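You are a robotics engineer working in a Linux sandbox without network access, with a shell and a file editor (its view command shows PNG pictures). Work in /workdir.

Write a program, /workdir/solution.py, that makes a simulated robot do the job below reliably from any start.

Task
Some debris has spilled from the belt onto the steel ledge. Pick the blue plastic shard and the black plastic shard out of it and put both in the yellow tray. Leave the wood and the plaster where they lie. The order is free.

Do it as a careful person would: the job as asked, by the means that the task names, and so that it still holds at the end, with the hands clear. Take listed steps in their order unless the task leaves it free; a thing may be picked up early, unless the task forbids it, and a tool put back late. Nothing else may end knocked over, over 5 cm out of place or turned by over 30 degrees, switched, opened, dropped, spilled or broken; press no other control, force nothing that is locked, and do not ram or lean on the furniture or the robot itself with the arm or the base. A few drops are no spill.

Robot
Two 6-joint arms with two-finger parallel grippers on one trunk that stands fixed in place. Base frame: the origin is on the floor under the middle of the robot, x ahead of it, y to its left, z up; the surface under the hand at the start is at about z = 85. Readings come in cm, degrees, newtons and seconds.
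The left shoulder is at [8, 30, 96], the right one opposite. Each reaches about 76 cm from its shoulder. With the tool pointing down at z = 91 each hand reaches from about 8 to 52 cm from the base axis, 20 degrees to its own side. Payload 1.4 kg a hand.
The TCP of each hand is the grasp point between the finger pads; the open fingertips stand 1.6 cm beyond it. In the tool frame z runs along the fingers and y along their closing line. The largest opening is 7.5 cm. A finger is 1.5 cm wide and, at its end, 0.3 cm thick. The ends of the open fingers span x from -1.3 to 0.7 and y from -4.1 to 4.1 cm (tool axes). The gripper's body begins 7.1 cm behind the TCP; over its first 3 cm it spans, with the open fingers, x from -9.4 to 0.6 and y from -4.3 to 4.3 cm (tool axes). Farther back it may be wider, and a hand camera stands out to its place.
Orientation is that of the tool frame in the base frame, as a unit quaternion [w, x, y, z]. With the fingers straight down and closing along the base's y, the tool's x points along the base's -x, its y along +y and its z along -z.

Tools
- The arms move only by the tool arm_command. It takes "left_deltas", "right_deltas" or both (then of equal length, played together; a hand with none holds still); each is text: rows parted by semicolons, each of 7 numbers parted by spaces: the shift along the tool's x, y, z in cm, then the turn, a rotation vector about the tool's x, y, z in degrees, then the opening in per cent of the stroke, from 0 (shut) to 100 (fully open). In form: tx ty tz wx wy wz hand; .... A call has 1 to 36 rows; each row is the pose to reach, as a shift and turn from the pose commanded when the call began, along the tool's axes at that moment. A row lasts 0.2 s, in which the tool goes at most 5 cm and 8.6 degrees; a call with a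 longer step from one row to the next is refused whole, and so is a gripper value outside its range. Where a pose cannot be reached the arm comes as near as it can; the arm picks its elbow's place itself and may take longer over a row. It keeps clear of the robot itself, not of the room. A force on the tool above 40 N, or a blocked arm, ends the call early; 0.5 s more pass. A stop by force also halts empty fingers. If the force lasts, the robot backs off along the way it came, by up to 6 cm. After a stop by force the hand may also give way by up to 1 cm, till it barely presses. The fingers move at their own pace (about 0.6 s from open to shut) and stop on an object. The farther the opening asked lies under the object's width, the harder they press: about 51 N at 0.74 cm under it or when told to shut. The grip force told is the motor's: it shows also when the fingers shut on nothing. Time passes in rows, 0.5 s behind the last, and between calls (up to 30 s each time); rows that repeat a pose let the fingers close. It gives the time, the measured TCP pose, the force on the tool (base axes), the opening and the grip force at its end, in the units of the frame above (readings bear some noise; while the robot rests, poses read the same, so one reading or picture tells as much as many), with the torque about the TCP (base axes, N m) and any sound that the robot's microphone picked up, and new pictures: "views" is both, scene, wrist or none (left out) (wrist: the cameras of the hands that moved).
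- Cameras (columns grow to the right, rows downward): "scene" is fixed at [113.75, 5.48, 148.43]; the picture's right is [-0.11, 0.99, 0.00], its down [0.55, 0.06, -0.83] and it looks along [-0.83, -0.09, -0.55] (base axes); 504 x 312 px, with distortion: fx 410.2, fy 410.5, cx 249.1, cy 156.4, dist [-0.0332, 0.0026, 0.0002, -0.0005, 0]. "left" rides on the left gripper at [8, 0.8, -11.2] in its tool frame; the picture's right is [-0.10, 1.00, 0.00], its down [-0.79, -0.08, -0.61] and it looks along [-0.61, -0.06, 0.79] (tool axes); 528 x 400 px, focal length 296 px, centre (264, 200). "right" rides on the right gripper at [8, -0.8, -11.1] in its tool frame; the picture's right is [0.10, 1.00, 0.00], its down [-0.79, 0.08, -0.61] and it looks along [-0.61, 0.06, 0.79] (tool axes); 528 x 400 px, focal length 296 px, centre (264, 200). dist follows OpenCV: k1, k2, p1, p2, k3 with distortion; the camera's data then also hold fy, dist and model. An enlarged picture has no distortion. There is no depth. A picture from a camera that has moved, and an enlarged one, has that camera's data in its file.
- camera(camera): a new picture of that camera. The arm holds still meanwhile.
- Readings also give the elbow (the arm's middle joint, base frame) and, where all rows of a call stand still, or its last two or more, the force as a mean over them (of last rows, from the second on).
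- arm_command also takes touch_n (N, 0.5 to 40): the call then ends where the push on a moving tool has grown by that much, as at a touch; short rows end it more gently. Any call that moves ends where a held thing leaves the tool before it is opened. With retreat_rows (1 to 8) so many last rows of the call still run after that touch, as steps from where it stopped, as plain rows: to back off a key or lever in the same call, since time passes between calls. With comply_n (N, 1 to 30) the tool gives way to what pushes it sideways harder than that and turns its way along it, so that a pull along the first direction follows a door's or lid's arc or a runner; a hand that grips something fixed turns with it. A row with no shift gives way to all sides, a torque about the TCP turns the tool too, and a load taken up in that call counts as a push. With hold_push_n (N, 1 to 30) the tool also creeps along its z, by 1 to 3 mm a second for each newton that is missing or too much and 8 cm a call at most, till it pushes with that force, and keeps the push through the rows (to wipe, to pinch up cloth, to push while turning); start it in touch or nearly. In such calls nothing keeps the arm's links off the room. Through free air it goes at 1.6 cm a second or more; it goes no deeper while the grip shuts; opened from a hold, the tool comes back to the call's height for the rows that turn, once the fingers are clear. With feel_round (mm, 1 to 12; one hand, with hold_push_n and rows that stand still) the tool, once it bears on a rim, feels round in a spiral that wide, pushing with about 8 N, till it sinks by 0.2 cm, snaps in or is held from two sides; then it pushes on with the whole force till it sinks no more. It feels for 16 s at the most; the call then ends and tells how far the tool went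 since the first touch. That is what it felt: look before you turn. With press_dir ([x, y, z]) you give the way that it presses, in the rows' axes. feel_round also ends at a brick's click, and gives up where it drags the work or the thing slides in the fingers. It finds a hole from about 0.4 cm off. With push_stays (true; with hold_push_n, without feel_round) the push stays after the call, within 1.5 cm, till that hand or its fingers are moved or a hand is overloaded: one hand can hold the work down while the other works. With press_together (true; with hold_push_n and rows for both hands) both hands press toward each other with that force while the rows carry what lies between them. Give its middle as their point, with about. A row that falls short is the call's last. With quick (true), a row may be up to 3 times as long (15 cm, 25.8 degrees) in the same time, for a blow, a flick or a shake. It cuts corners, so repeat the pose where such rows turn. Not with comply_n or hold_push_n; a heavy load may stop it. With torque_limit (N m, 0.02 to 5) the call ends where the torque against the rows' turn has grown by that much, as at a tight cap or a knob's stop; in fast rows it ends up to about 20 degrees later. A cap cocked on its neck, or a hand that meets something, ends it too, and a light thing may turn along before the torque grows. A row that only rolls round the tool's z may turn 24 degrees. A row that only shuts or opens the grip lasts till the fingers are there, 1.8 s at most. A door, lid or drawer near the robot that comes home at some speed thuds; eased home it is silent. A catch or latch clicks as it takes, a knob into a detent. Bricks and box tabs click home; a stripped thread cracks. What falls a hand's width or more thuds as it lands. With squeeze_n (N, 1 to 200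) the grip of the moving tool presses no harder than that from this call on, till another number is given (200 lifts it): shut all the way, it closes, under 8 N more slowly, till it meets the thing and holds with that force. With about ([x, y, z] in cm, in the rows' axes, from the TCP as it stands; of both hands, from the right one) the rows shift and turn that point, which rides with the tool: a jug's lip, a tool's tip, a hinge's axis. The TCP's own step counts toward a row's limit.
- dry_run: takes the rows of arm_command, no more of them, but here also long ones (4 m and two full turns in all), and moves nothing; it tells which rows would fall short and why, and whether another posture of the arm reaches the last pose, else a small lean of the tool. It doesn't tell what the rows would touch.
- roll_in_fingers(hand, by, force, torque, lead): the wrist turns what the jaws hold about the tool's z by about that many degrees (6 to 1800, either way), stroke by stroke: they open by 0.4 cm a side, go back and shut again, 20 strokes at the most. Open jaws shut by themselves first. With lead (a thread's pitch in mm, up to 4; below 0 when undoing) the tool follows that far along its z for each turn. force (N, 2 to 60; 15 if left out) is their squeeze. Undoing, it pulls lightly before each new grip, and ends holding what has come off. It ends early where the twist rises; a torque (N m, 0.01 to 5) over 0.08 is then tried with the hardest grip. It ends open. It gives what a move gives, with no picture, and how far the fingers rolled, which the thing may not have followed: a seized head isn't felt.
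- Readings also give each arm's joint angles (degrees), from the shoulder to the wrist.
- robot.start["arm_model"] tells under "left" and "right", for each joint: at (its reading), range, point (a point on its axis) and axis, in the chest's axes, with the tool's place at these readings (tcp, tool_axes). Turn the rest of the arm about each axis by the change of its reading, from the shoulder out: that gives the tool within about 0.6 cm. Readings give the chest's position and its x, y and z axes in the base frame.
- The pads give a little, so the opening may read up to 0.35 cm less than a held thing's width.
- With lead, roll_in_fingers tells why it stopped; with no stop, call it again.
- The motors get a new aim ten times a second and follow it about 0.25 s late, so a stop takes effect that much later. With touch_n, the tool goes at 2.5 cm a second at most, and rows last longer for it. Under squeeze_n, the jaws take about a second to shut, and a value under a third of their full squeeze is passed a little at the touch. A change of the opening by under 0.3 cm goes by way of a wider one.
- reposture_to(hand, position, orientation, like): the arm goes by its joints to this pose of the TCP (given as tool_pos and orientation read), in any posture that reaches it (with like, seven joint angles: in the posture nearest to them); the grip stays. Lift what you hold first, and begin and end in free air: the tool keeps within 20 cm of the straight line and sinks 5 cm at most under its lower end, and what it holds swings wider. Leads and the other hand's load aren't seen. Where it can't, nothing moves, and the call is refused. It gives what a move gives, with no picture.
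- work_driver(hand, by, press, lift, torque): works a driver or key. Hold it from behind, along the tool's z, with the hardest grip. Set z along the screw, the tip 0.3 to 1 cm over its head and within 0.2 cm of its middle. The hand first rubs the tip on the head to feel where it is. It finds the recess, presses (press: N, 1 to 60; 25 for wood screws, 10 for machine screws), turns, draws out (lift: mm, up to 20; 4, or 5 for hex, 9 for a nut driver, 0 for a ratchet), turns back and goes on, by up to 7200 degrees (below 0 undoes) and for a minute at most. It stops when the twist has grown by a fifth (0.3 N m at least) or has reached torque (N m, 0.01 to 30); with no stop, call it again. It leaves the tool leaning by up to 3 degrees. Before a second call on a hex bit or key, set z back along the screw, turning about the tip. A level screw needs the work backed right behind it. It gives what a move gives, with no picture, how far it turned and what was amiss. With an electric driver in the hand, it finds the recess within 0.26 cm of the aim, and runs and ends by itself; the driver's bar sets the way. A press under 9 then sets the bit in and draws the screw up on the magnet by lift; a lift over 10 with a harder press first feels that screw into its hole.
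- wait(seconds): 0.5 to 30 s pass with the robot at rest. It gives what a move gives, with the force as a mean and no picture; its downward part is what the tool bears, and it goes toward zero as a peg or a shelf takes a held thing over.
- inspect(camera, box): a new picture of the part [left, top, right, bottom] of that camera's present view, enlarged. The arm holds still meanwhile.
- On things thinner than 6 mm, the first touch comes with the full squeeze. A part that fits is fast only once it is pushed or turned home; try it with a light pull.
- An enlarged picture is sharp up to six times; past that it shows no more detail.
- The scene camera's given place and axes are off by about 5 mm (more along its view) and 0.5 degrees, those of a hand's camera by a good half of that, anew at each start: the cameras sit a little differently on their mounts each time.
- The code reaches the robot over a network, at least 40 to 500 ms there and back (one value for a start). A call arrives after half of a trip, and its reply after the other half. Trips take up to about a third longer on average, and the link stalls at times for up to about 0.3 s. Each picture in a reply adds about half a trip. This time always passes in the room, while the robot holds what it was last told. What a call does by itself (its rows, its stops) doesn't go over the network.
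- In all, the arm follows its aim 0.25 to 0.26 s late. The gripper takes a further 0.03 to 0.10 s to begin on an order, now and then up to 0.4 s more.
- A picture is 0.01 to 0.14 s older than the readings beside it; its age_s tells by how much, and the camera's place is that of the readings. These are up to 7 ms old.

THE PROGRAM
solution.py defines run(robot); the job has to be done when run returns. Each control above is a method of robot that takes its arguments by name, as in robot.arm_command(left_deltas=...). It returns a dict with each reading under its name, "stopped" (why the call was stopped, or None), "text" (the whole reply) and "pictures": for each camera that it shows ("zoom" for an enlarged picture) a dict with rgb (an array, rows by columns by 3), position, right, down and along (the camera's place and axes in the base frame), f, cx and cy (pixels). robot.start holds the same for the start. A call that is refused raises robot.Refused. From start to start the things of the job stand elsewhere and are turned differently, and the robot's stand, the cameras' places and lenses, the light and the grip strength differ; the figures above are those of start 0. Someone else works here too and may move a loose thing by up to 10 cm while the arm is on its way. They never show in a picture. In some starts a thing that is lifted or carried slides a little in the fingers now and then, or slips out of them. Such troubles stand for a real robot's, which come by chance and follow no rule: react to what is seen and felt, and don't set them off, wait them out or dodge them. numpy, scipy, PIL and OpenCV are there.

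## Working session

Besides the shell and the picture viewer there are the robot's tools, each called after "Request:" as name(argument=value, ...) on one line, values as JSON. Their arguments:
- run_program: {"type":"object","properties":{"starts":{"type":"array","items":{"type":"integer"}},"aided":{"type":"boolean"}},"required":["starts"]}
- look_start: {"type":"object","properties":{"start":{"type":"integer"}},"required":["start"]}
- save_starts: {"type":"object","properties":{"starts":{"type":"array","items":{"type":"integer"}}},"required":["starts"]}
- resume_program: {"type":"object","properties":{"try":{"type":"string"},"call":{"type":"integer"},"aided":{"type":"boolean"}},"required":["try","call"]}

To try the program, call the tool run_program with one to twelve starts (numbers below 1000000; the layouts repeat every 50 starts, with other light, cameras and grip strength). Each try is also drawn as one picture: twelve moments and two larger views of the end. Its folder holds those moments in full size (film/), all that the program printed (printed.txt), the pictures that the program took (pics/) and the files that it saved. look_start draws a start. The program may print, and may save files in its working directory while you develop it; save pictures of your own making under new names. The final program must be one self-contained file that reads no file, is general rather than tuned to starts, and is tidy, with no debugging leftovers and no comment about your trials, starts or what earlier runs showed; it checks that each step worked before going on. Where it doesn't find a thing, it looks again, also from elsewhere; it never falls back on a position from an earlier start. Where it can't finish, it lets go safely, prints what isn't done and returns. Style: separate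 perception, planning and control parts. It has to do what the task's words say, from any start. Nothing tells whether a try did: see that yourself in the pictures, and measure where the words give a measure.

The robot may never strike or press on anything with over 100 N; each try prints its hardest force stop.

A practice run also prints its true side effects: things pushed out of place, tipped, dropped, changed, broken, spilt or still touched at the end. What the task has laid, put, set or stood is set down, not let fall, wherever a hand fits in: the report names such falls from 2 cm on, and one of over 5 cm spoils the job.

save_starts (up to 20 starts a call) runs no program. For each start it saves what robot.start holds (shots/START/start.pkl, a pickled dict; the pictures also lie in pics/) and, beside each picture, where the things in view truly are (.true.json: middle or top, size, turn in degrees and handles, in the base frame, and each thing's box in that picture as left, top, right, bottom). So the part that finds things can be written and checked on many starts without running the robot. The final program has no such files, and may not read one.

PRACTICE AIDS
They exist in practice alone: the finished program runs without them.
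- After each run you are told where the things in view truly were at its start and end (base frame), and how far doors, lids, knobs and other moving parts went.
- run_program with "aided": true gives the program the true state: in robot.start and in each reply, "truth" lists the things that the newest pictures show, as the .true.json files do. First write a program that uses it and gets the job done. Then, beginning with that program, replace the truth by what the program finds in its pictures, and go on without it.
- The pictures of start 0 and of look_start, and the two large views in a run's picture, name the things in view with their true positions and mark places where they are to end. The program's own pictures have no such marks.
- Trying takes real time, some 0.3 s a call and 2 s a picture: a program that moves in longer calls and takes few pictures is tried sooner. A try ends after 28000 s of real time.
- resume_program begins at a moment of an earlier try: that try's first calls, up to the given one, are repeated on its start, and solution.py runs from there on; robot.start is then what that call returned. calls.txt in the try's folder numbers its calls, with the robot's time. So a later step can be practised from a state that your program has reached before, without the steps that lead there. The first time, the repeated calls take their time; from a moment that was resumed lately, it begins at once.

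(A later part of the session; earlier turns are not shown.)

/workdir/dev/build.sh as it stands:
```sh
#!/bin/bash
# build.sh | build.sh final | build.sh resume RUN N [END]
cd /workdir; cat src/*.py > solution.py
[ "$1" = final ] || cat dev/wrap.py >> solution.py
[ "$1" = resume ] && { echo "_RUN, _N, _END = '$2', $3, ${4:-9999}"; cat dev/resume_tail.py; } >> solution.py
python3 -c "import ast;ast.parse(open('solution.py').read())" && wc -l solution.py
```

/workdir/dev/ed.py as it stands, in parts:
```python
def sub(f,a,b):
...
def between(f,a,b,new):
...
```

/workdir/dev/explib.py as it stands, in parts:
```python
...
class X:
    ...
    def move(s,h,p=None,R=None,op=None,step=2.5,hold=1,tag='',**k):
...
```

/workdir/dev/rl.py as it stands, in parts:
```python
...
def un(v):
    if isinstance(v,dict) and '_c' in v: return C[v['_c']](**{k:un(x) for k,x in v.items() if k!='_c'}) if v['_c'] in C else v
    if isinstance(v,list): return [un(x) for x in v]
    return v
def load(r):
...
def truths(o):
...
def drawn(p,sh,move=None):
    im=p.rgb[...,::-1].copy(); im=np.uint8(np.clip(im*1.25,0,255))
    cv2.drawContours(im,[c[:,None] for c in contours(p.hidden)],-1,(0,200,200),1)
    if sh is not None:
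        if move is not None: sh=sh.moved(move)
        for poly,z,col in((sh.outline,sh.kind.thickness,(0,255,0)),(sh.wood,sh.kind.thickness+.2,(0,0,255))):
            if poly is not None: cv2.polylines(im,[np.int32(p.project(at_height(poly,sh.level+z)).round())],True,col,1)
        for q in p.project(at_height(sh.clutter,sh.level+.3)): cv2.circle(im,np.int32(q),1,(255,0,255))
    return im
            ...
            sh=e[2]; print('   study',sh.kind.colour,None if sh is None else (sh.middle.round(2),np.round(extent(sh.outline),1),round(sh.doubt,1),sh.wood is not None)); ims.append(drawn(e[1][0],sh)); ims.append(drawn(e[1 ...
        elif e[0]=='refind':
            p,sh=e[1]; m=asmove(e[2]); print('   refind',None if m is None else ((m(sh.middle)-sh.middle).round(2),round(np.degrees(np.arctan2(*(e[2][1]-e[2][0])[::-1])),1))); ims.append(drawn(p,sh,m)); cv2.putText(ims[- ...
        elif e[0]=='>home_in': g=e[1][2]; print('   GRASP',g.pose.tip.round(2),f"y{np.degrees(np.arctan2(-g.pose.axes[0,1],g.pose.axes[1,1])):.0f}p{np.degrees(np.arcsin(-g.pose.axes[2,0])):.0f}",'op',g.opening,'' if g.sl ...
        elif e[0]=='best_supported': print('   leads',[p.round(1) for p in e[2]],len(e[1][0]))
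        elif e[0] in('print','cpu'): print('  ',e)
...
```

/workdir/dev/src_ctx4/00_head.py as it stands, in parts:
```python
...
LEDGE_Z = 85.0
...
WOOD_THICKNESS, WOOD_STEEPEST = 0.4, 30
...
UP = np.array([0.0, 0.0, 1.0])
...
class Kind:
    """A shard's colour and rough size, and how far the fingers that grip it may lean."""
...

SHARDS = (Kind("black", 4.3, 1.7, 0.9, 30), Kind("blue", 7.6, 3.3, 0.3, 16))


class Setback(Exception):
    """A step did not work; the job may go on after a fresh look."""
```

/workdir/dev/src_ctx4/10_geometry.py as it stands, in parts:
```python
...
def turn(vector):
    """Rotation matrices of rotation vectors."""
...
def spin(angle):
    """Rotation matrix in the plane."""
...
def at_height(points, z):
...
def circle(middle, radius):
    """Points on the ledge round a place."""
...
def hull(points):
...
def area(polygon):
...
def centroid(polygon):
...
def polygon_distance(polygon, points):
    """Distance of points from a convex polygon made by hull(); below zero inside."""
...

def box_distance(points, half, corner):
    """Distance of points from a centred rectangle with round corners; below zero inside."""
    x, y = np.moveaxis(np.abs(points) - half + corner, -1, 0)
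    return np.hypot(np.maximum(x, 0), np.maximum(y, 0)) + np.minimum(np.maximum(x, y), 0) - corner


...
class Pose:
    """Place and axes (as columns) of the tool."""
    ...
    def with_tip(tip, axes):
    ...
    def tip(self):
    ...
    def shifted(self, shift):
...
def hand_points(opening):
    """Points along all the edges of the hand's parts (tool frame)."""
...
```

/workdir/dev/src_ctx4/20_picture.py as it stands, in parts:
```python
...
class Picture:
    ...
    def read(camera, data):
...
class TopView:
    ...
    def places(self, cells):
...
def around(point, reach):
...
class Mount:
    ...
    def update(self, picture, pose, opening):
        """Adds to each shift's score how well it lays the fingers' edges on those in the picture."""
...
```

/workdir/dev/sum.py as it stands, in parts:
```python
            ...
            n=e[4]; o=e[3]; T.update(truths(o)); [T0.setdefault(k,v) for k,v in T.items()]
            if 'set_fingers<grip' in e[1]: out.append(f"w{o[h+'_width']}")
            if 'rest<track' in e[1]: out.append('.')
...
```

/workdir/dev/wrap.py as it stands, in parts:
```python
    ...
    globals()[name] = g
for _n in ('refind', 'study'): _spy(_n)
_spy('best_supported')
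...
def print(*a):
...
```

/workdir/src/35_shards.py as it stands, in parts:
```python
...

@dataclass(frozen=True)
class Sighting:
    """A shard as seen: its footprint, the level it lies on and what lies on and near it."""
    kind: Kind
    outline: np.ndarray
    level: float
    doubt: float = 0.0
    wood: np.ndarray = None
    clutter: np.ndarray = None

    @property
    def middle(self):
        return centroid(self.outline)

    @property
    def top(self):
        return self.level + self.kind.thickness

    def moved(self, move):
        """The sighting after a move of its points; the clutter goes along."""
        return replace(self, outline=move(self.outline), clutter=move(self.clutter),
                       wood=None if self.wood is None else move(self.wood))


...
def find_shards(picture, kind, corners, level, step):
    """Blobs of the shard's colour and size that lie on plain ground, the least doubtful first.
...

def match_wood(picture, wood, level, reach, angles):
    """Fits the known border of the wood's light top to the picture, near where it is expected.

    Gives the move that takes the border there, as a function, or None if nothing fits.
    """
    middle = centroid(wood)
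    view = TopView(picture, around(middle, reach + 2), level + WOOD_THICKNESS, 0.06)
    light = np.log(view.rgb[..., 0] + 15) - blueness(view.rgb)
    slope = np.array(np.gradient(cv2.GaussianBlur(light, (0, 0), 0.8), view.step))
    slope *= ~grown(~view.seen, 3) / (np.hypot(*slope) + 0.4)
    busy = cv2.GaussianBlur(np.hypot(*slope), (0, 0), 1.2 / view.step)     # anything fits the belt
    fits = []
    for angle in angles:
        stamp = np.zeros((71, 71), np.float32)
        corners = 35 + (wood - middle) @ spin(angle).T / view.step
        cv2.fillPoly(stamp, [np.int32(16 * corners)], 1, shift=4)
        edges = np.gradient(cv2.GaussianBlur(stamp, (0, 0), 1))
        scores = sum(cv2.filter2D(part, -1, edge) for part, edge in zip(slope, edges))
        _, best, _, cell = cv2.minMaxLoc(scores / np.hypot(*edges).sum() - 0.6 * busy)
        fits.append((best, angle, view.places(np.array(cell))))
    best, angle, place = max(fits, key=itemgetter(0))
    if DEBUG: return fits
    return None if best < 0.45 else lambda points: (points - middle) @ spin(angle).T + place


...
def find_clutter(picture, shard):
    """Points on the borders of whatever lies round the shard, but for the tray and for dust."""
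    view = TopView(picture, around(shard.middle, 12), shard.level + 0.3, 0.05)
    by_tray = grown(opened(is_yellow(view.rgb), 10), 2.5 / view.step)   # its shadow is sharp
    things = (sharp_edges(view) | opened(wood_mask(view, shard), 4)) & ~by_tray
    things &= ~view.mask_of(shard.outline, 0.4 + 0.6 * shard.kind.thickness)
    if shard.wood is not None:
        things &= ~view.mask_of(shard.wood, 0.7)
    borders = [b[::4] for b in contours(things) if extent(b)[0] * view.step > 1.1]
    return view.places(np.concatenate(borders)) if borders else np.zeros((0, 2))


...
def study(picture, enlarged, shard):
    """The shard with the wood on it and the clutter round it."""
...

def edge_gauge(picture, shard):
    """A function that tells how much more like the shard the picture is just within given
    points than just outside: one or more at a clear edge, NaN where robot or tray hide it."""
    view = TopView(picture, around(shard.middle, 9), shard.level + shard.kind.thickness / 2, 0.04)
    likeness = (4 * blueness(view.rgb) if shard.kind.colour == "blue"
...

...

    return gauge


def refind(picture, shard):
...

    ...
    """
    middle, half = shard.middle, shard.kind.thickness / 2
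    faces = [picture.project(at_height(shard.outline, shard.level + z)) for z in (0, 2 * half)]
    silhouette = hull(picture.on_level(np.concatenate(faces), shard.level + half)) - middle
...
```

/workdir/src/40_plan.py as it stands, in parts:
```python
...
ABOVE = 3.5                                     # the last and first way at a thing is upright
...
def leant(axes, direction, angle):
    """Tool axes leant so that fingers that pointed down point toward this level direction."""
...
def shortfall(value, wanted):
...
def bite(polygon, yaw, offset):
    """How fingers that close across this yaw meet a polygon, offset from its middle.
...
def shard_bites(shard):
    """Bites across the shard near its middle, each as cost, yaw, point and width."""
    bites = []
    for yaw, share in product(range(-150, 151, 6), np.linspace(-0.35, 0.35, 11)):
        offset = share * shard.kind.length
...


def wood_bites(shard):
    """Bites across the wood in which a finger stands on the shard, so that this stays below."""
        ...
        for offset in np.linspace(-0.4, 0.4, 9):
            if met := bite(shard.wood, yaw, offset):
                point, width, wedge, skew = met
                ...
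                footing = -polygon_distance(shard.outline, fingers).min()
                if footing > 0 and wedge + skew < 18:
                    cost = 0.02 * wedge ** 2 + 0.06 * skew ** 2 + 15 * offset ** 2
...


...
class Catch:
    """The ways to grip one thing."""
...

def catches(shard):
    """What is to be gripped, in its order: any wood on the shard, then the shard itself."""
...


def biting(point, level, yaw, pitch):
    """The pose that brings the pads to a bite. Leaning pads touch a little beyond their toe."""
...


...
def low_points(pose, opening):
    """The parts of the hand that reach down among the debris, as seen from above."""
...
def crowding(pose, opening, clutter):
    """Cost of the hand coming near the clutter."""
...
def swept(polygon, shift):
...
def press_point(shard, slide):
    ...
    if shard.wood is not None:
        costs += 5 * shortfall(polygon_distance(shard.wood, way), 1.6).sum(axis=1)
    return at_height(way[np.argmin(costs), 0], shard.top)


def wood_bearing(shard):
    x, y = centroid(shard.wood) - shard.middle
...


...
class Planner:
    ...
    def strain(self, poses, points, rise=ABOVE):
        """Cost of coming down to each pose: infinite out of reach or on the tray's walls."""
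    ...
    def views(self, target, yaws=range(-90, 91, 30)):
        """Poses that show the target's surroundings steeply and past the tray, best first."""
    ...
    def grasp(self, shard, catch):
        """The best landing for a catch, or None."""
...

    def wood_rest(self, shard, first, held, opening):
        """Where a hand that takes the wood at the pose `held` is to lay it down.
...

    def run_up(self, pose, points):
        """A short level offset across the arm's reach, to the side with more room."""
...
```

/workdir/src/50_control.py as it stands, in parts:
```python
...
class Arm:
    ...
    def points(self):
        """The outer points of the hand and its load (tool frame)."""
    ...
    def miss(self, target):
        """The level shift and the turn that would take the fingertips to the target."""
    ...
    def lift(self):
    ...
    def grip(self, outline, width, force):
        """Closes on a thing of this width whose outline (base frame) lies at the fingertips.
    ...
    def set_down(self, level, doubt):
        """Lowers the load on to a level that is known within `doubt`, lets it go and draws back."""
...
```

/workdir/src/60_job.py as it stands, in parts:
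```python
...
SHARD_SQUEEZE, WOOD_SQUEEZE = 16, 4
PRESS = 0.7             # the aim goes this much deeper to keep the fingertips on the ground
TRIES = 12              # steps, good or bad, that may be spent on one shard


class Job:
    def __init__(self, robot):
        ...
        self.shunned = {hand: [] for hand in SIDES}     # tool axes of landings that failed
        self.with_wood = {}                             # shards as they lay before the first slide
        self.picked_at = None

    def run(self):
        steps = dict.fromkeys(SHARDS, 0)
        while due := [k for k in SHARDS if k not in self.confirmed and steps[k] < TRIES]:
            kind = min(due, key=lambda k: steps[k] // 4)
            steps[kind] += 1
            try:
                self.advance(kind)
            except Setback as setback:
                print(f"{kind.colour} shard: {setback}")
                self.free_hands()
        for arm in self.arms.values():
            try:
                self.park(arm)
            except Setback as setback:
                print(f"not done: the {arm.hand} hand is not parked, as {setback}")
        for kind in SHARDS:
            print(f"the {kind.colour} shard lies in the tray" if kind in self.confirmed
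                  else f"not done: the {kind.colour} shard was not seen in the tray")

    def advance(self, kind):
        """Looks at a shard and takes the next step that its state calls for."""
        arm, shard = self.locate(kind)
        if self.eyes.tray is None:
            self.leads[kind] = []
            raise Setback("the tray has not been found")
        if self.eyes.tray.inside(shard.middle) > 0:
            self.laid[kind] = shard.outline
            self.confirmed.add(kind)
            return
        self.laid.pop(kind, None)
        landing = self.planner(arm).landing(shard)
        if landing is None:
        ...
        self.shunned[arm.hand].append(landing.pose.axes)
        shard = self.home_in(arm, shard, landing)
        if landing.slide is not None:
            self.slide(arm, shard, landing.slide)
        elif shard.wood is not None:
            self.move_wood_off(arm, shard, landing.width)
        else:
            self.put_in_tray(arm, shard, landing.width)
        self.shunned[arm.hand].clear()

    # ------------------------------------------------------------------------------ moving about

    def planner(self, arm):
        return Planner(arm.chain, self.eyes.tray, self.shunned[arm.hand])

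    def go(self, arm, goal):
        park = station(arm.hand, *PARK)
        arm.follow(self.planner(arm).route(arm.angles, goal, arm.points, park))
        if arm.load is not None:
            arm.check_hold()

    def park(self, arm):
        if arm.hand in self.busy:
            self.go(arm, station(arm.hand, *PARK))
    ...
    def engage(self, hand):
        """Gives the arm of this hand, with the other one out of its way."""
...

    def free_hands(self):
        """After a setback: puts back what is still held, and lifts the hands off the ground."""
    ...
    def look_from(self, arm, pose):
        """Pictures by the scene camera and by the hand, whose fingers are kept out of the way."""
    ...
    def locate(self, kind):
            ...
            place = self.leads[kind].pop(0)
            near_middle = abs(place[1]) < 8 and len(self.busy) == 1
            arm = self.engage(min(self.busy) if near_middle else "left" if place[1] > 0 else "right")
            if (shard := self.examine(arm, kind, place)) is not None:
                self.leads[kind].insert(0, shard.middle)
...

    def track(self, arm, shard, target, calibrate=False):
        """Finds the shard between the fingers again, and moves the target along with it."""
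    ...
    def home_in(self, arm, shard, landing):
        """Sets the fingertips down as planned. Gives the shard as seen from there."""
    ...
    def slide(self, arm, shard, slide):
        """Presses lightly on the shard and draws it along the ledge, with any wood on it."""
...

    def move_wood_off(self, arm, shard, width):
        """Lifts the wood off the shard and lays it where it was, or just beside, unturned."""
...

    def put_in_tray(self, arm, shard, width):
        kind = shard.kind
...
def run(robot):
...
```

View /workdir/dev/m1.png

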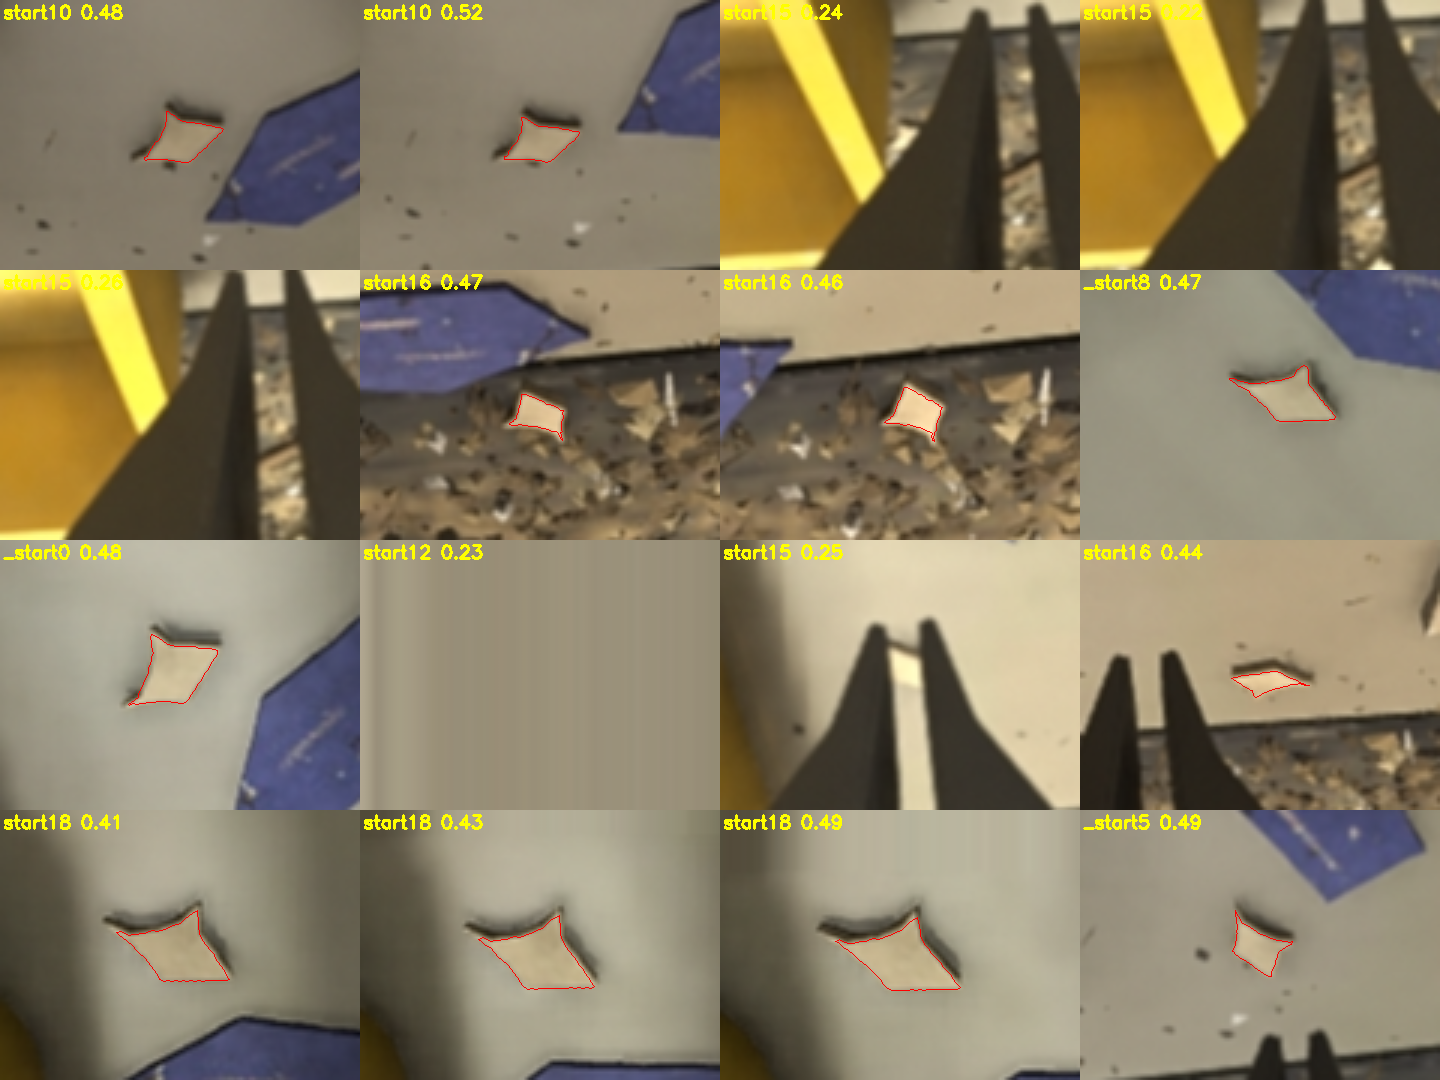

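```bash
cd /workdir && cat > /tmp/e4.py <<'E'
exec(open('/workdir/dev/ed.py').read())
sub('00_head.py','''SHARDS = (Kind("black", 4.3, 1.7, 0.9, 30), Kind("blue", 7.6, 3.3, 0.3, 16))
''','''SHARDS = (Kind("black", 4.3, 1.7, 0.9, 30), Kind("blue", 7.6, 3.3, 0.3, 16))
NO_SHARD = Kind("no", 0.0, 0.0, 0.0, 0)                 # under wood that lies on the bare ledge
''')
sub('10_geometry.py','''def box_distance(''','''def turn_between(border, other):
    """The angle by which a border must be turned to lie like another; in doubt, a small one."""
    border, other = border - centroid(border), other - centroid(other)

    def misfit(angle):
        gaps = np.linalg.norm((border @ spin(angle).T)[:, None] - other, axis=-1)
        return gaps.min(axis=0).mean() + gaps.min(axis=1).mean() + 0.0004 * abs(angle)

    return min(range(-180, 180, 2), key=misfit)


def box_distance(''')
sub('35_shards.py','''    wood: np.ndarray = None
''','''    wood: np.ndarray = None     # the border of its top, which need not be convex
''')
sub('35_shards.py','def match_wood(picture, wood, level, reach, angles):','def match_wood(picture, wood, level, reach, angles, least):')
sub('35_shards.py','''        fits.append((best, angle, view.places(np.array(cell))))
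    best, angle, place = max(fits, key=itemgetter(0))
    if DEBUG: return fits
    return None if best < 0.45 else''','''        fits.append((best - 0.0002 * abs(angle), angle, view.places(np.array(cell))))
    best, angle, place = max(fits, key=itemgetter(0))
    return None if best < least else''')
sub('35_shards.py','''def edge_gauge(picture, shard):''','''def find_bare_wood(picture, home):
    """The wood that once lay at the border `home`, now on the ledge near by; or None."""
    if (move := match_wood(picture, home, LEDGE_Z, 13, range(-180, 180, 6), 0.34)) is None:
        return None
    wood = Sighting(NO_SHARD, hull(move(home)), LEDGE_Z, wood=move(home))
    return replace(wood, clutter=find_clutter(picture, wood))


def edge_gauge(picture, shard):''')
sub('35_shards.py','''    middle, half = shard.middle, shard.kind.thickness / 2
    faces''','''    if shard.kind is NO_SHARD:
        return match_wood(picture, shard.wood, shard.level, 0.5, range(-9, 10, 3), 0.22)
    middle, half = shard.middle, shard.kind.thickness / 2
    faces''')
sub('40_plan.py','''    bites = []
    for yaw in range(-150, 151, 5):''','''    wood, bites = hull(shard.wood), []
    for yaw in range(-150, 151, 5):''')
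sub('40_plan.py','bite(shard.wood, yaw, offset)','bite(wood, yaw, offset)')
sub('40_plan.py','''                if footing > 0 and wedge''','''                if shard.kind is NO_SHARD:
                    footing = np.inf
                if footing > 0 and wedge''')
between('40_plan.py','def catches(shard):','def biting(','''def wood_catch(shard):
    return Catch(wood_bites(shard), shard.top, 0.65, WOOD_STEEPEST)


def catches(shard):
    """What is to be gripped, in its order: any wood on the shard, then the shard itself."""
    own = Catch(shard_bites(shard), shard.level, 0.9, shard.kind.steepest)
    return [own] if shard.wood is None else [wood_catch(shard), own]


''')
sub('40_plan.py','polygon_distance(shard.wood, way), 1.6)','polygon_distance(hull(shard.wood), way), 1.6)')
between('40_plan.py','def wood_bearing(shard):','@dataclass(frozen=True)\nclass Landing','''def lies_at(wood, home):
    """Whether the wood lies near enough to its border `home`, and much the same way round."""
    near = np.linalg.norm(centroid(wood) - centroid(home)) < 4.1
    return near and abs(turn_between(wood, home)) < 21


''')
between('40_plan.py','    def wood_rest(self','    def run_up(','''    def wood_shifts(self, shard, home):
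        """Shifts of the wood's outline `home` that keep it clear of the shard, of the room that
        the next step will take and of the clutter, and what each of them costs."""
        def gap(polygon):
            return np.minimum(polygon_distance(polygon, home + shifts[:, None]).min(axis=1),
                              polygon_distance(home, polygon - shifts[:, None]).min(axis=1))

        shifts = np.array([reach * spin(angle)[0] for reach in np.arange(0.1, 3.7, 0.25)
                           for angle in range(0, 360, 15)])
        clear = [polygon_distance(home + shift, shard.clutter).min(initial=9) for shift in shifts]
        costs = 6 * np.linalg.norm(shifts, axis=1) + 20 * shortfall(clear, 0.4)
        if shard.kind is NO_SHARD:
            return shifts, costs
        needed = shard.outline
        if (later := self.landing(replace(shard, wood=None))) is not None:
            needed = (hull(low_points(later.pose, later.opening)) if later.slide is None
                      else swept(shard.outline, later.slide))
        costs += 12 * shortfall(gap(shard.outline), 1.0) + 15 * shortfall(gap(needed), 0.9)
        free = gap(shard.outline) > 0.5
        return shifts[free], costs[free]

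    def wood_rest(self, shard, home, held, opening):
        """Where a hand that takes the wood at the pose `held` is to lay it down.

        That is as near as may be to its border `home`. A turn too wide for the wrist is made
        in part.
        """
        shifts, shift_costs = self.wood_shifts(shard, hull(home))
        angle = turn_between(shard.wood, home)
        middle = at_height(centroid(home), shard.level)
        to_tip = at_height(held.tip[:2] - centroid(shard.wood), 0)
        outward = at_height(middle - self.chain.points[0], 0)
        poses, costs = [], []
        for left, lean in product(np.arange(0, abs(angle) + 1, 35), (0, 8, 16)):
            back = turn([0, 0, angle - np.sign(angle) * left])
            axes = leant(back @ held.axes, outward, lean)
            poses += [Pose.with_tip(middle + back @ to_tip + shift, axes)
                      for shift in at_height(shifts, 0)]
            costs += list(shift_costs + 0.25 * lean + 0.6 * left)
        if poses:
            costs = costs + self.strain(poses, hand_points(opening))
            for k in np.flatnonzero(np.isfinite(costs)):
                costs[k] += crowding(poses[k], opening, shard.clutter)
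            if np.isfinite(costs.min()):
                return poses[np.argmin(costs)]
        raise Setback("there is no room to lay the wood down")

''')
sub('60_job.py','''        self.with_wood = {}                             # shards as they lay before the first slide
''','''        self.wood_home = None                           # where wood lay before it was disturbed
''')
between('60_job.py','    def run(self):','    def advance(self','''    def run(self):
        steps = dict.fromkeys(SHARDS, 0)
        while due := [k for k in SHARDS if k not in self.confirmed and steps[k] < TRIES]:
            kind = min(due, key=lambda k: steps[k] // 4)
            steps[kind] += 1
            self.attempt(f"{kind.colour} shard", self.advance, kind)
        for _ in range(WOOD_TRIES):
            if self.wood_home is not None:
                self.attempt("wood", self.see_to_wood)
        for arm in self.arms.values():
            for _ in range(2):
                self.attempt(f"{arm.hand} hand", self.park, arm)
        self.report()

    def attempt(self, subject, step, *arguments):
        try:
            step(*arguments)
        except Setback as setback:
            print(f"{subject}: {setback}")
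            self.free_hands()

    def report(self):
        for kind in SHARDS:
            print(f"the {kind.colour} shard lies in the tray" if kind in self.confirmed
                  else f"not done: the {kind.colour} shard was not seen in the tray")
        if self.wood_home is not None:
            print("not done: the wood that lay on a shard was not seen back at its place")
        for hand in self.busy:
            print(f"not done: the {hand} hand is not parked")

''')
sub('60_job.py','''        shard = self.home_in(arm, shard, landing)
        if landing.slide is not None:
            self.slide(arm, shard, landing.slide)
        elif shard.wood is not None:
            self.move_wood_off(arm, shard, landing.width)
        else:
            self.put_in_tray(arm, shard, landing.width)
        self.shunned[arm.hand].clear()
''','''        shard = self.home_in(arm, shard, landing)
        if self.wood_home is None:
            self.wood_home = shard.wood
        if landing.slide is not None:
            self.slide(arm, shard, landing.slide)
        elif shard.wood is not None:
            self.move_wood(arm, shard, landing.width)
        else:
            self.put_in_tray(arm, shard, landing.width)
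        self.shunned[arm.hand].clear()

    def see_to_wood(self):
        """Looks at the wood that has been moved, and puts it back if it has strayed."""
        arm, wood = self.locate_wood()
        if lies_at(wood.wood, self.wood_home):
            self.wood_home = None
            return
        landing = self.planner(arm).grasp(wood, wood_catch(wood))
        if landing is None:
            raise Setback("there is no way to get at it")
        self.move_wood(arm, self.home_in(arm, wood, landing), landing.width)
''')
sub('60_job.py','''            near_middle = abs(place[1]) < 8 and len(self.busy) == 1
            arm = self.engage(min(self.busy) if near_middle else "left" if place[1] > 0 else "right")
''','''            arm = self.arm_for(place)
''')
sub('60_job.py','''    def free_hands(self):''','''    def arm_for(self, place):
        """Engages the arm on the side of this place; near the middle, the one that is at work."""
        if abs(place[1]) < 8 and len(self.busy) == 1:
            return self.engage(min(self.busy))
        return self.engage("left" if place[1] > 0 else "right")

    def free_hands(self):''')
sub('60_job.py','''    def track(self, arm''','''    def locate_wood(self):
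        """A close look at the wood that has been moved, and the arm that took it."""
        middle = at_height(centroid(self.wood_home), LEDGE_Z)
        arm = self.arm_for(middle)
        for place in (middle, *circle(middle, 7)[::3]):
            for view in self.planner(arm).views(place)[:1]:
                picture = self.look_from(arm, view)[arm.hand]
                if (wood := find_bare_wood(picture, self.wood_home)) is not None:
                    return arm, wood
        raise Setback("it is not to be seen")

    def track(self, arm''')
sub('60_job.py','''        if shard.wood is not None:
            self.with_wood.setdefault(shard.kind, shard)
''','')
between('60_job.py','    def move_wood_off(self','    def put_in_tray(','''    def move_wood(self, arm, shard, width):
        """Lifts the wood a little and lays it down as it lay at first, or just beside."""
        planner = self.planner(arm)
        rest = planner.wood_rest(shard, self.wood_home, arm.pose, round(arm.opening, 1))
        arm.grip(shard.wood, width, WOOD_SQUEEZE)
        if np.linalg.norm(arm.miss(rest)[1]) > 35:
            arm.lift()
            self.go(arm, rest.shifted(ABOVE * UP))
        arm.hop(rest.shifted(UP), planner.run_up(rest, arm.points))
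        arm.set_down(shard.level, 0.0)

''')
sub('60_job.py','''TRIES = 12              # steps, good or bad, that may be spent on one shard
''','''TRIES = 16              # steps, good or bad, that may be spent on one shard
WOOD_TRIES = 4
''')
E
python3 /tmp/e4.py; dev/build.sh; cat > dev/t21.py <<'E'
# turn_between on independent sightings of wood on the shard
__name__='x'; exec(open('/workdir/dev/rl.py').read())
W=[]
for r in sorted(sum((glob.glob(f'/workdir/runs/{p}*') for p in sys.argv[1:]),[])):
    L=load(r); T={}
    for e in L:
        if e[0]=='call': T.update(truths(e[3]))
        if e[0]=='study' and e[2].wood is not None and len([w for w in W if w[0]==r])<4:
            p,z,s0=e[1]; sh=study(p,z,find_shards(p,SHARDS[1],around(s0.middle,15),85,.05)[0]); W.append((r,sh.wood,T['wood']['yaw']))
for r,w,y in W:
    print(r[-12:],len(w),round(area(w),2),[round((turn_between((w-centroid(w))@spin(y2-y).T,w2))) for r2,w2,y2 in W])
E
python3 dev/t21.py 013 014
```

```text
1823 solution.py
/013_start10 65 1.66 [0, 0, 0, 0, 0, -2, -2, -2, 2, 0, 0, -2, 0, 0, 0, 0, 0, 2, 0, 0, 0, -2, 0]
/013_start15 62 1.42 [0, 0, 0, -2, -2, -2, -2, -6, 0, 0, -2, -4, 0, 0, 0, 0, 0, 0, -2, -2, 0, -2, -4]
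/013_start16 66 1.39 [0, 0, 0, -4, -2, 0, 0, -2, 0, -2, -2, -2, 0, -2, 0, 0, 0, 0, 0, 0, 0, 0, 0]
/013_start18 68 1.62 [0, 2, 4, 0, 0, 0, 0, -2, 0, 0, 0, 0, 2, 0, 0, 2, 2, 4, 0, 0, 2, 0, 0]
/013_start18 67 1.64 [0, 2, 2, 0, 0, 0, -2, 0, 0, 0, 0, 0, 2, 0, 0, 2, 4, 4, 0, 2, 2, 0, 0]
/013_start18 68 1.65 [2, 2, 0, 0, 0, 0, 0, 0, 2, 2, 0, 0, 2, 0, 2, 2, 2, 2, 0, 0, 2, 0, 0]
/013_start18 68 1.65 [2, 2, 0, 0, 2, 0, 0, 0, 0, 0, 0, 0, 2, 0, 2, 4, 2, 0, 0, 0, 0, 0, 0]
s/013_start8 75 1.71 [2, 6, 2, 2, 0, 0, 0, 0, 2, 2, 0, 0, 4, 0, 0, 0, 4, 4, 2, 2, 0, 2, 0]
s/014_start0 68 1.59 [-2, 0, 0, 0, 0, -2, 0, -2, 0, 0, 0, 0, 0, -2, 0, 0, 0, 2, 0, 0, 0, 2, 0]
s/014_start0 68 1.56 [0, 0, 2, 0, 0, -2, 0, -2, 0, 0, 0, 0, 4, 0, 2, 0, 2, 2, 0, 0, 2, 2, 0]
/014_start12 71 1.59 [0, 2, 2, 0, 0, 0, 0, 0, 0, 0, 0, 0, 2, 0, 0, 2, 2, 4, 0, 0, 2, 0, 0]
/014_start12 73 1.61 [2, 4, 2, 0, 0, 0, 0, 0, 0, 0, 0, 0, 2, 0, 0, 2, 2, 4, 2, 0, 2, 2, 0]
/014_start15 64 1.44 [0, 0, 0, -2, -2, -2, -2, -4, 0, -4, -2, -2, 0, 0, 0, 0, -2, 2, 0, -2, 0, -2, -2]
/014_start15 70 1.67 [0, 0, 2, 0, 0, 0, 0, 0, 2, 0, 0, 0, 0, 0, 0, 2, 0, 4, 2, 0, 2, 0, 2]
/014_start15 71 1.71 [0, 0, 0, 0, 0, -2, -2, 0, 0, -2, 0, 0, 0, 0, 0, 0, 0, 2, 0, 0, 2, 0, 0]
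/014_start16 67 1.37 [0, 0, 0, -2, -2, -2, -4, 0, 0, 0, -2, -2, 0, -2, 0, 0, 0, 0, -2, 0, 0, 0, 0]
/014_start16 62 1.46 [0, 0, 0, -2, -4, -2, -2, -4, 0, -2, -2, -2, 2, 0, 0, 0, 0, 0, -2, -2, 0, 0, 0]
/014_start16 63 1.4 [-2, 0, 0, -4, -4, -2, 0, -4, -2, -2, -4, -4, -2, -4, -2, 0, 0, 0, -2, -2, -2, -2, -2]
/014_start16 74 1.58 [0, 2, 0, 0, 0, 0, 0, -2, 0, 0, 0, -2, 0, -2, 0, 2, 2, 2, 0, 0, 0, 0, 0]
/014_start18 66 1.57 [0, 2, 0, 0, -2, 0, 0, -2, 0, 0, 0, 0, 2, 0, 0, 0, 2, 2, 0, 0, 2, 0, 0]
s/014_start5 72 1.59 [0, 0, 0, -2, -2, -2, 0, 0, 0, -2, -2, -2, 0, -2, -2, 0, 0, 2, 0, -2, 0, 0, 0]
s/014_start5 69 1.61 [2, 2, 0, 0, 0, 0, 0, -2, -2, -2, 0, -2, 2, 0, 0, 0, 0, 2, 0, 0, 0, 0, -2]
s/014_start5 70 1.58 [0, 4, 0, 0, 0, 0, 0, 0, 0, 0, 0, 0, 2, -2, 0, 0, 0, 2, 0, 0, 0, 2, 0]
```

```bash
cd /workdir && cat > dev/fresh_tail.py <<'E'
# start a fresh Job from a resumed moment, with the wood's home taken from the log
_C = {'Pose': Pose, 'Picture': Picture, 'Sighting': Sighting, 'Kind': Kind}
def _un(v):
    if isinstance(v, dict) and '_c' in v: return _C[v['_c']](**{k: _un(x) for k, x in v.items() if k != '_c'}) if v['_c'] in _C else v
    return [_un(x) for x in v] if isinstance(v, list) else v
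class _Fresh:
    def __init__(s, r, L):
        s._r = r; s.Refused = r.Refused; o = r.start
        o = r.arm_command(views='both', **{h + '_deltas': f"0 0 0 0 0 0 {min(100, o[h + '_width'] / .075):.1f}" for h in SIDES})
        s.start = {**L[0][3], **o}
    def __getattr__(s, n): return getattr(s._r, n)
_run2, _init = run, Job.__init__
def run(robot):
    L = _pickle.load(open('/workdir/runs/%s/log.pkl' % _RUN, 'rb'))
    p, z, s0 = _un(next(e for e in L if e[0] == 'study' and e[2]['wood'] is not None)[1])
    def init(s, r):
        _init(s, r); s.wood_home = study(p, z, find_shards(p, SHARDS[1], around(s0.middle, 15), 85, .05)[0]).wood
        if _N: s.confirmed = set(SHARDS)
    Job.__init__ = init
    _run2(_Fresh(robot, L))
E
cat > dev/build.sh <<'E'
#!/bin/bash
# build.sh | build.sh final | build.sh resume RUN N [END] | build.sh fresh RUN ONLY_WOOD
cd /workdir; cat src/*.py > solution.py
[ "$1" = final ] || cat dev/wrap.py >> solution.py
[ "$1" = resume -o "$1" = fresh ] && { echo "_RUN, _N, _END = '$2', $3, ${4:-9999}"; cat dev/$1_tail.py; } >> solution.py
python3 -c "import ast;ast.parse(open('solution.py').read())" && wc -l solution.py
E
sed -i "s/for _n in ('refind', 'study'): _spy(_n)/for _n in ('refind', 'study', 'find_bare_wood'): _spy(_n)/" dev/wrap.py
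python3 - <<'E'
s=open('/workdir/dev/rl.py').read()
s=s.replace("        elif e[0]=='refind':","""        elif e[0]=='find_bare_wood':
            sh=e[2]; print('   bare wood',None if sh is None else ((centroid(sh.wood)-centroid(e[1][1])).round(2),turn_between(e[1][1],sh.wood))); ims.append(drawn(e[1][0],sh)); cv2.putText(ims[-1],str(n),(5,20),0,.7,(0,0,255),2)
        elif e[0]=='refind':""").replace("sh.kind.thickness+.2","sh.kind.thickness+.4")
s=s.replace("if isinstance(v,dict) and '_c' in v: return","if isinstance(v,dict) and v.get('_c')=='Kind': return next(k for k in (*SHARDS,NO_SHARD) if k.colour==v['colour'])\n    if isinstance(v,dict) and '_c' in v: return")
open('/workdir/dev/rl.py','w').write(s)
s=open('/workdir/dev/sum.py').read()
s=s.replace("        elif e[0]=='best_supported'","        elif e[0]=='find_bare_wood': out.append(' W?' if e[2] is None else f' W{np.linalg.norm(centroid(e[2].wood)-centroid(e[1][1])):.1f}/{turn_between(e[1][1],e[2].wood)}')\n        elif e[0]=='best_supported'")
s=s.replace("out.append(f\"w{o[h+'_width']}\")","out.append(f\"w{o[h+'_width']:.1f}\")")
open('/workdir/dev/sum.py','w').write(s)
E
dev/build.sh fresh 014_start12 1
```

```text
1844 solution.py
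```

Request:
resume_program(try="014_start12", call=107, aided=true)

```text
start 12: the program ran to its end; ended at 494 s after 43 calls; force stops 0; side effects: chip batten was pushed out of place; picture: runs/017_start12/film.png
truly, at the start (base frame, cm): plastic shard middle [54.4, 21.4, 85.1], turned -167.0 degrees; plastic tray middle [50.0, 0.5, 88.7], turned 89.0 degrees; plastic shard middle [59.8, -34.9, 85.4], turned -136.0 degrees; pine stick middle [49.0, 31.0, 85.4], turned -50.0 degrees; chipboard chip middle [50.0, -35.8, 85.4], turned -90.0 degrees; pine splinter middle [52.3, 21.3, 85.5], turned -174.0 degrees; plywood chip middle [64.0, -38.9, 85.6], turned -90.0 degrees; pine splinter middle [80.7, 17.8, 85.3], turned -48.0 degrees; weathered offcut middle [83.9, -26.8, 85.7], turned -136.0 degrees; plaster lump middle [84.1, -26.0, 86.9], turned -62.0 degrees; weathered splinter middle [82.0, -44.3, 86.5], turned -117.0 degrees
truly, at the end (base frame, cm): plastic shard middle [57.3, 23.9, 85.1], turned -167.0 degrees; plastic tray middle [50.0, 0.4, 88.7], turned 89.0 degrees; plastic shard middle [48.1, 0.7, 85.8], turned -111.0 degrees; chipboard chip middle [50.0, -35.8, 85.4], turned -90.0 degrees; pine stick middle [49.0, 31.0, 85.4], turned -50.0 degrees; plywood chip middle [64.0, -38.9, 85.6], turned -90.0 degrees; pine splinter middle [53.2, 19.0, 85.2], turned 131.0 degrees; small plasterboard piece middle [64.0, 34.0, 85.4], turned -90.0 degrees
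wood: it is not to be seen
wood: it is not to be seen
wood: it is not to be seen
wood: it is not to be seen
the black shard lies in the tray
the blue shard lies in the tray
not done: the wood that lay on a shard was not seen back at its place
```

```bash
cd /workdir && python3 dev/rl.py 017_start12 0 12 | cut -c1-230
```

```text
   study blue (array([55.11, 21.48]), array([7.6, 3.3]), 1.2, True)
1 293s follow<go<park r tip [ 32.74 -41.99 102.37] lag [-0.06  0.01  0.03] [-0.3 -0.2  0.8] w 0.34 F -2.6    blue[57.3, 23.9, 85.1]-167 tray[50.0, 0.4, 88.7]89 black[48.1, 0.7, 85.8]-111 wood[53.2, 19.0, 85.2]131 tilt180
2 297s follow<go<look_from l tip [50.25 21.25 93.61] lag [-0.72 -0.02  0.42] [-0.7  0.3 -0.5] w 0.42 F -3.1   
3 298s rest<look_from<locate_wood l tip [50.27 21.25 93.63] lag [-0.7  -0.03  0.44] [-0.8  0.3 -0.4] w 0.42 F -1.2   
   bare wood None
4 305s follow<go<look_from l tip [55.82 20.95 96.24] lag [-0.36 -0.32  0.64] [-0.9 -0.7  0. ] w 0.42 F -2.5   
5 306s rest<look_from<locate_wood l tip [55.83 20.95 96.24] lag [-0.36 -0.32  0.64] [-0.9 -0.8  0. ] w 0.42 F -3.2   
   bare wood None
6 314s follow<go<look_from l tip [49.35 16.1  95.53] lag [-0.32  0.06 -0.08] [-0.3  0.6  0.4] w 0.42 F 2.8   
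7 315s rest<look_from<locate_wood l tip [49.34 16.1  95.51] lag [-0.32  0.05 -0.1 ] [-0.3  0.7  0.4] w 0.42 F 2.1   
   bare wood None
8 325s follow<go<look_from l tip [45.11 24.95 93.13] lag [-0.62  0.18  0.32] [-0.3  0.1 -0.4] w 0.42 F -1.4   
9 326s rest<look_from<locate_wood l tip [45.11 24.95 93.14] lag [-0.62  0.18  0.33] [-0.3  0.1 -0.4] w 0.42 F -1.3   
   bare wood None
10 336s follow<go<look_from l tip [52.22 28.2  93.92] lag [-0.36 -0.07  0.52] [-0.9 -0.8  0. ] w 0.42 F -5.8   
11 337s rest<look_from<locate_wood l tip [52.23 28.2  93.94] lag [-0.35 -0.07  0.54] [-0.9 -0.8  0. ] w 0.42 F -1.9   
   bare wood None
   ('print', 'wood: it is not to be seen')
12 346s follow<go<look_from l tip [52.33 24.59 92.67] lag [-0.39 -0.17 -0.14] [-0.1  0.2 -0.9] w 0.42 F -0.5   
```

View /workdir/dev/m1.png

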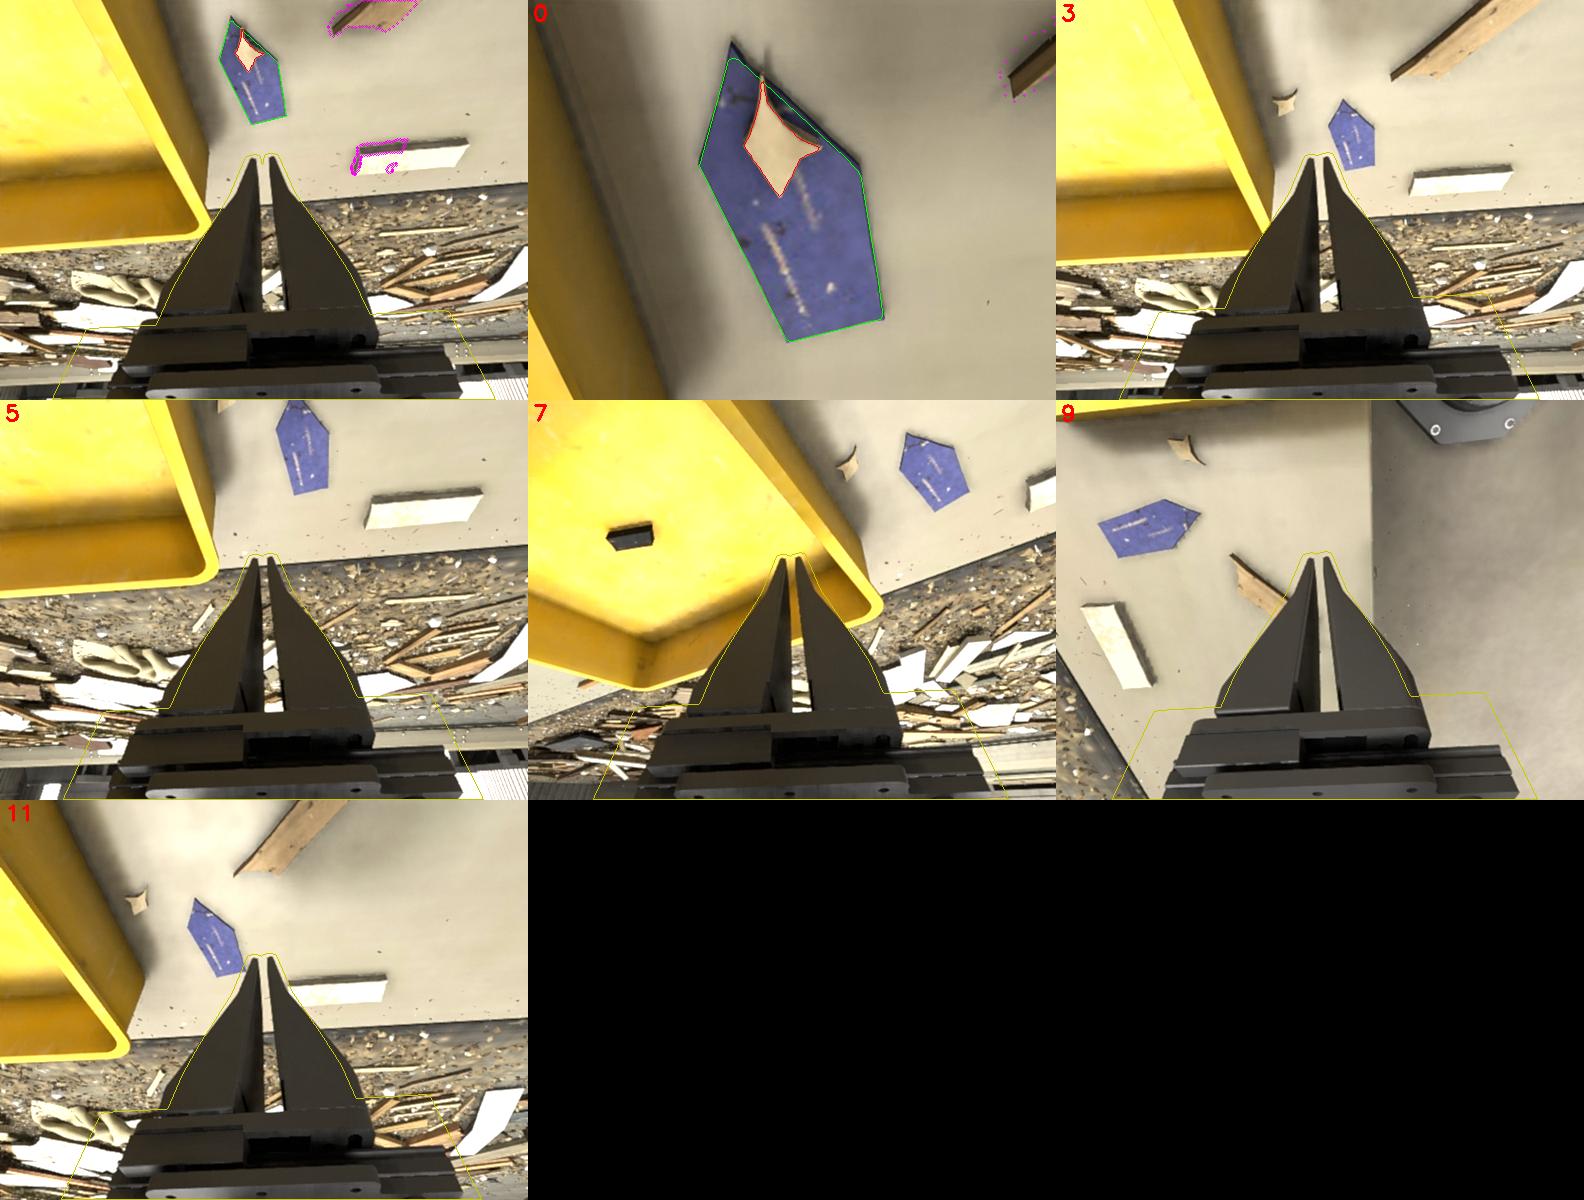

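```bash
cd /workdir && dev/build.sh
```

```text
1823 solution.py
```

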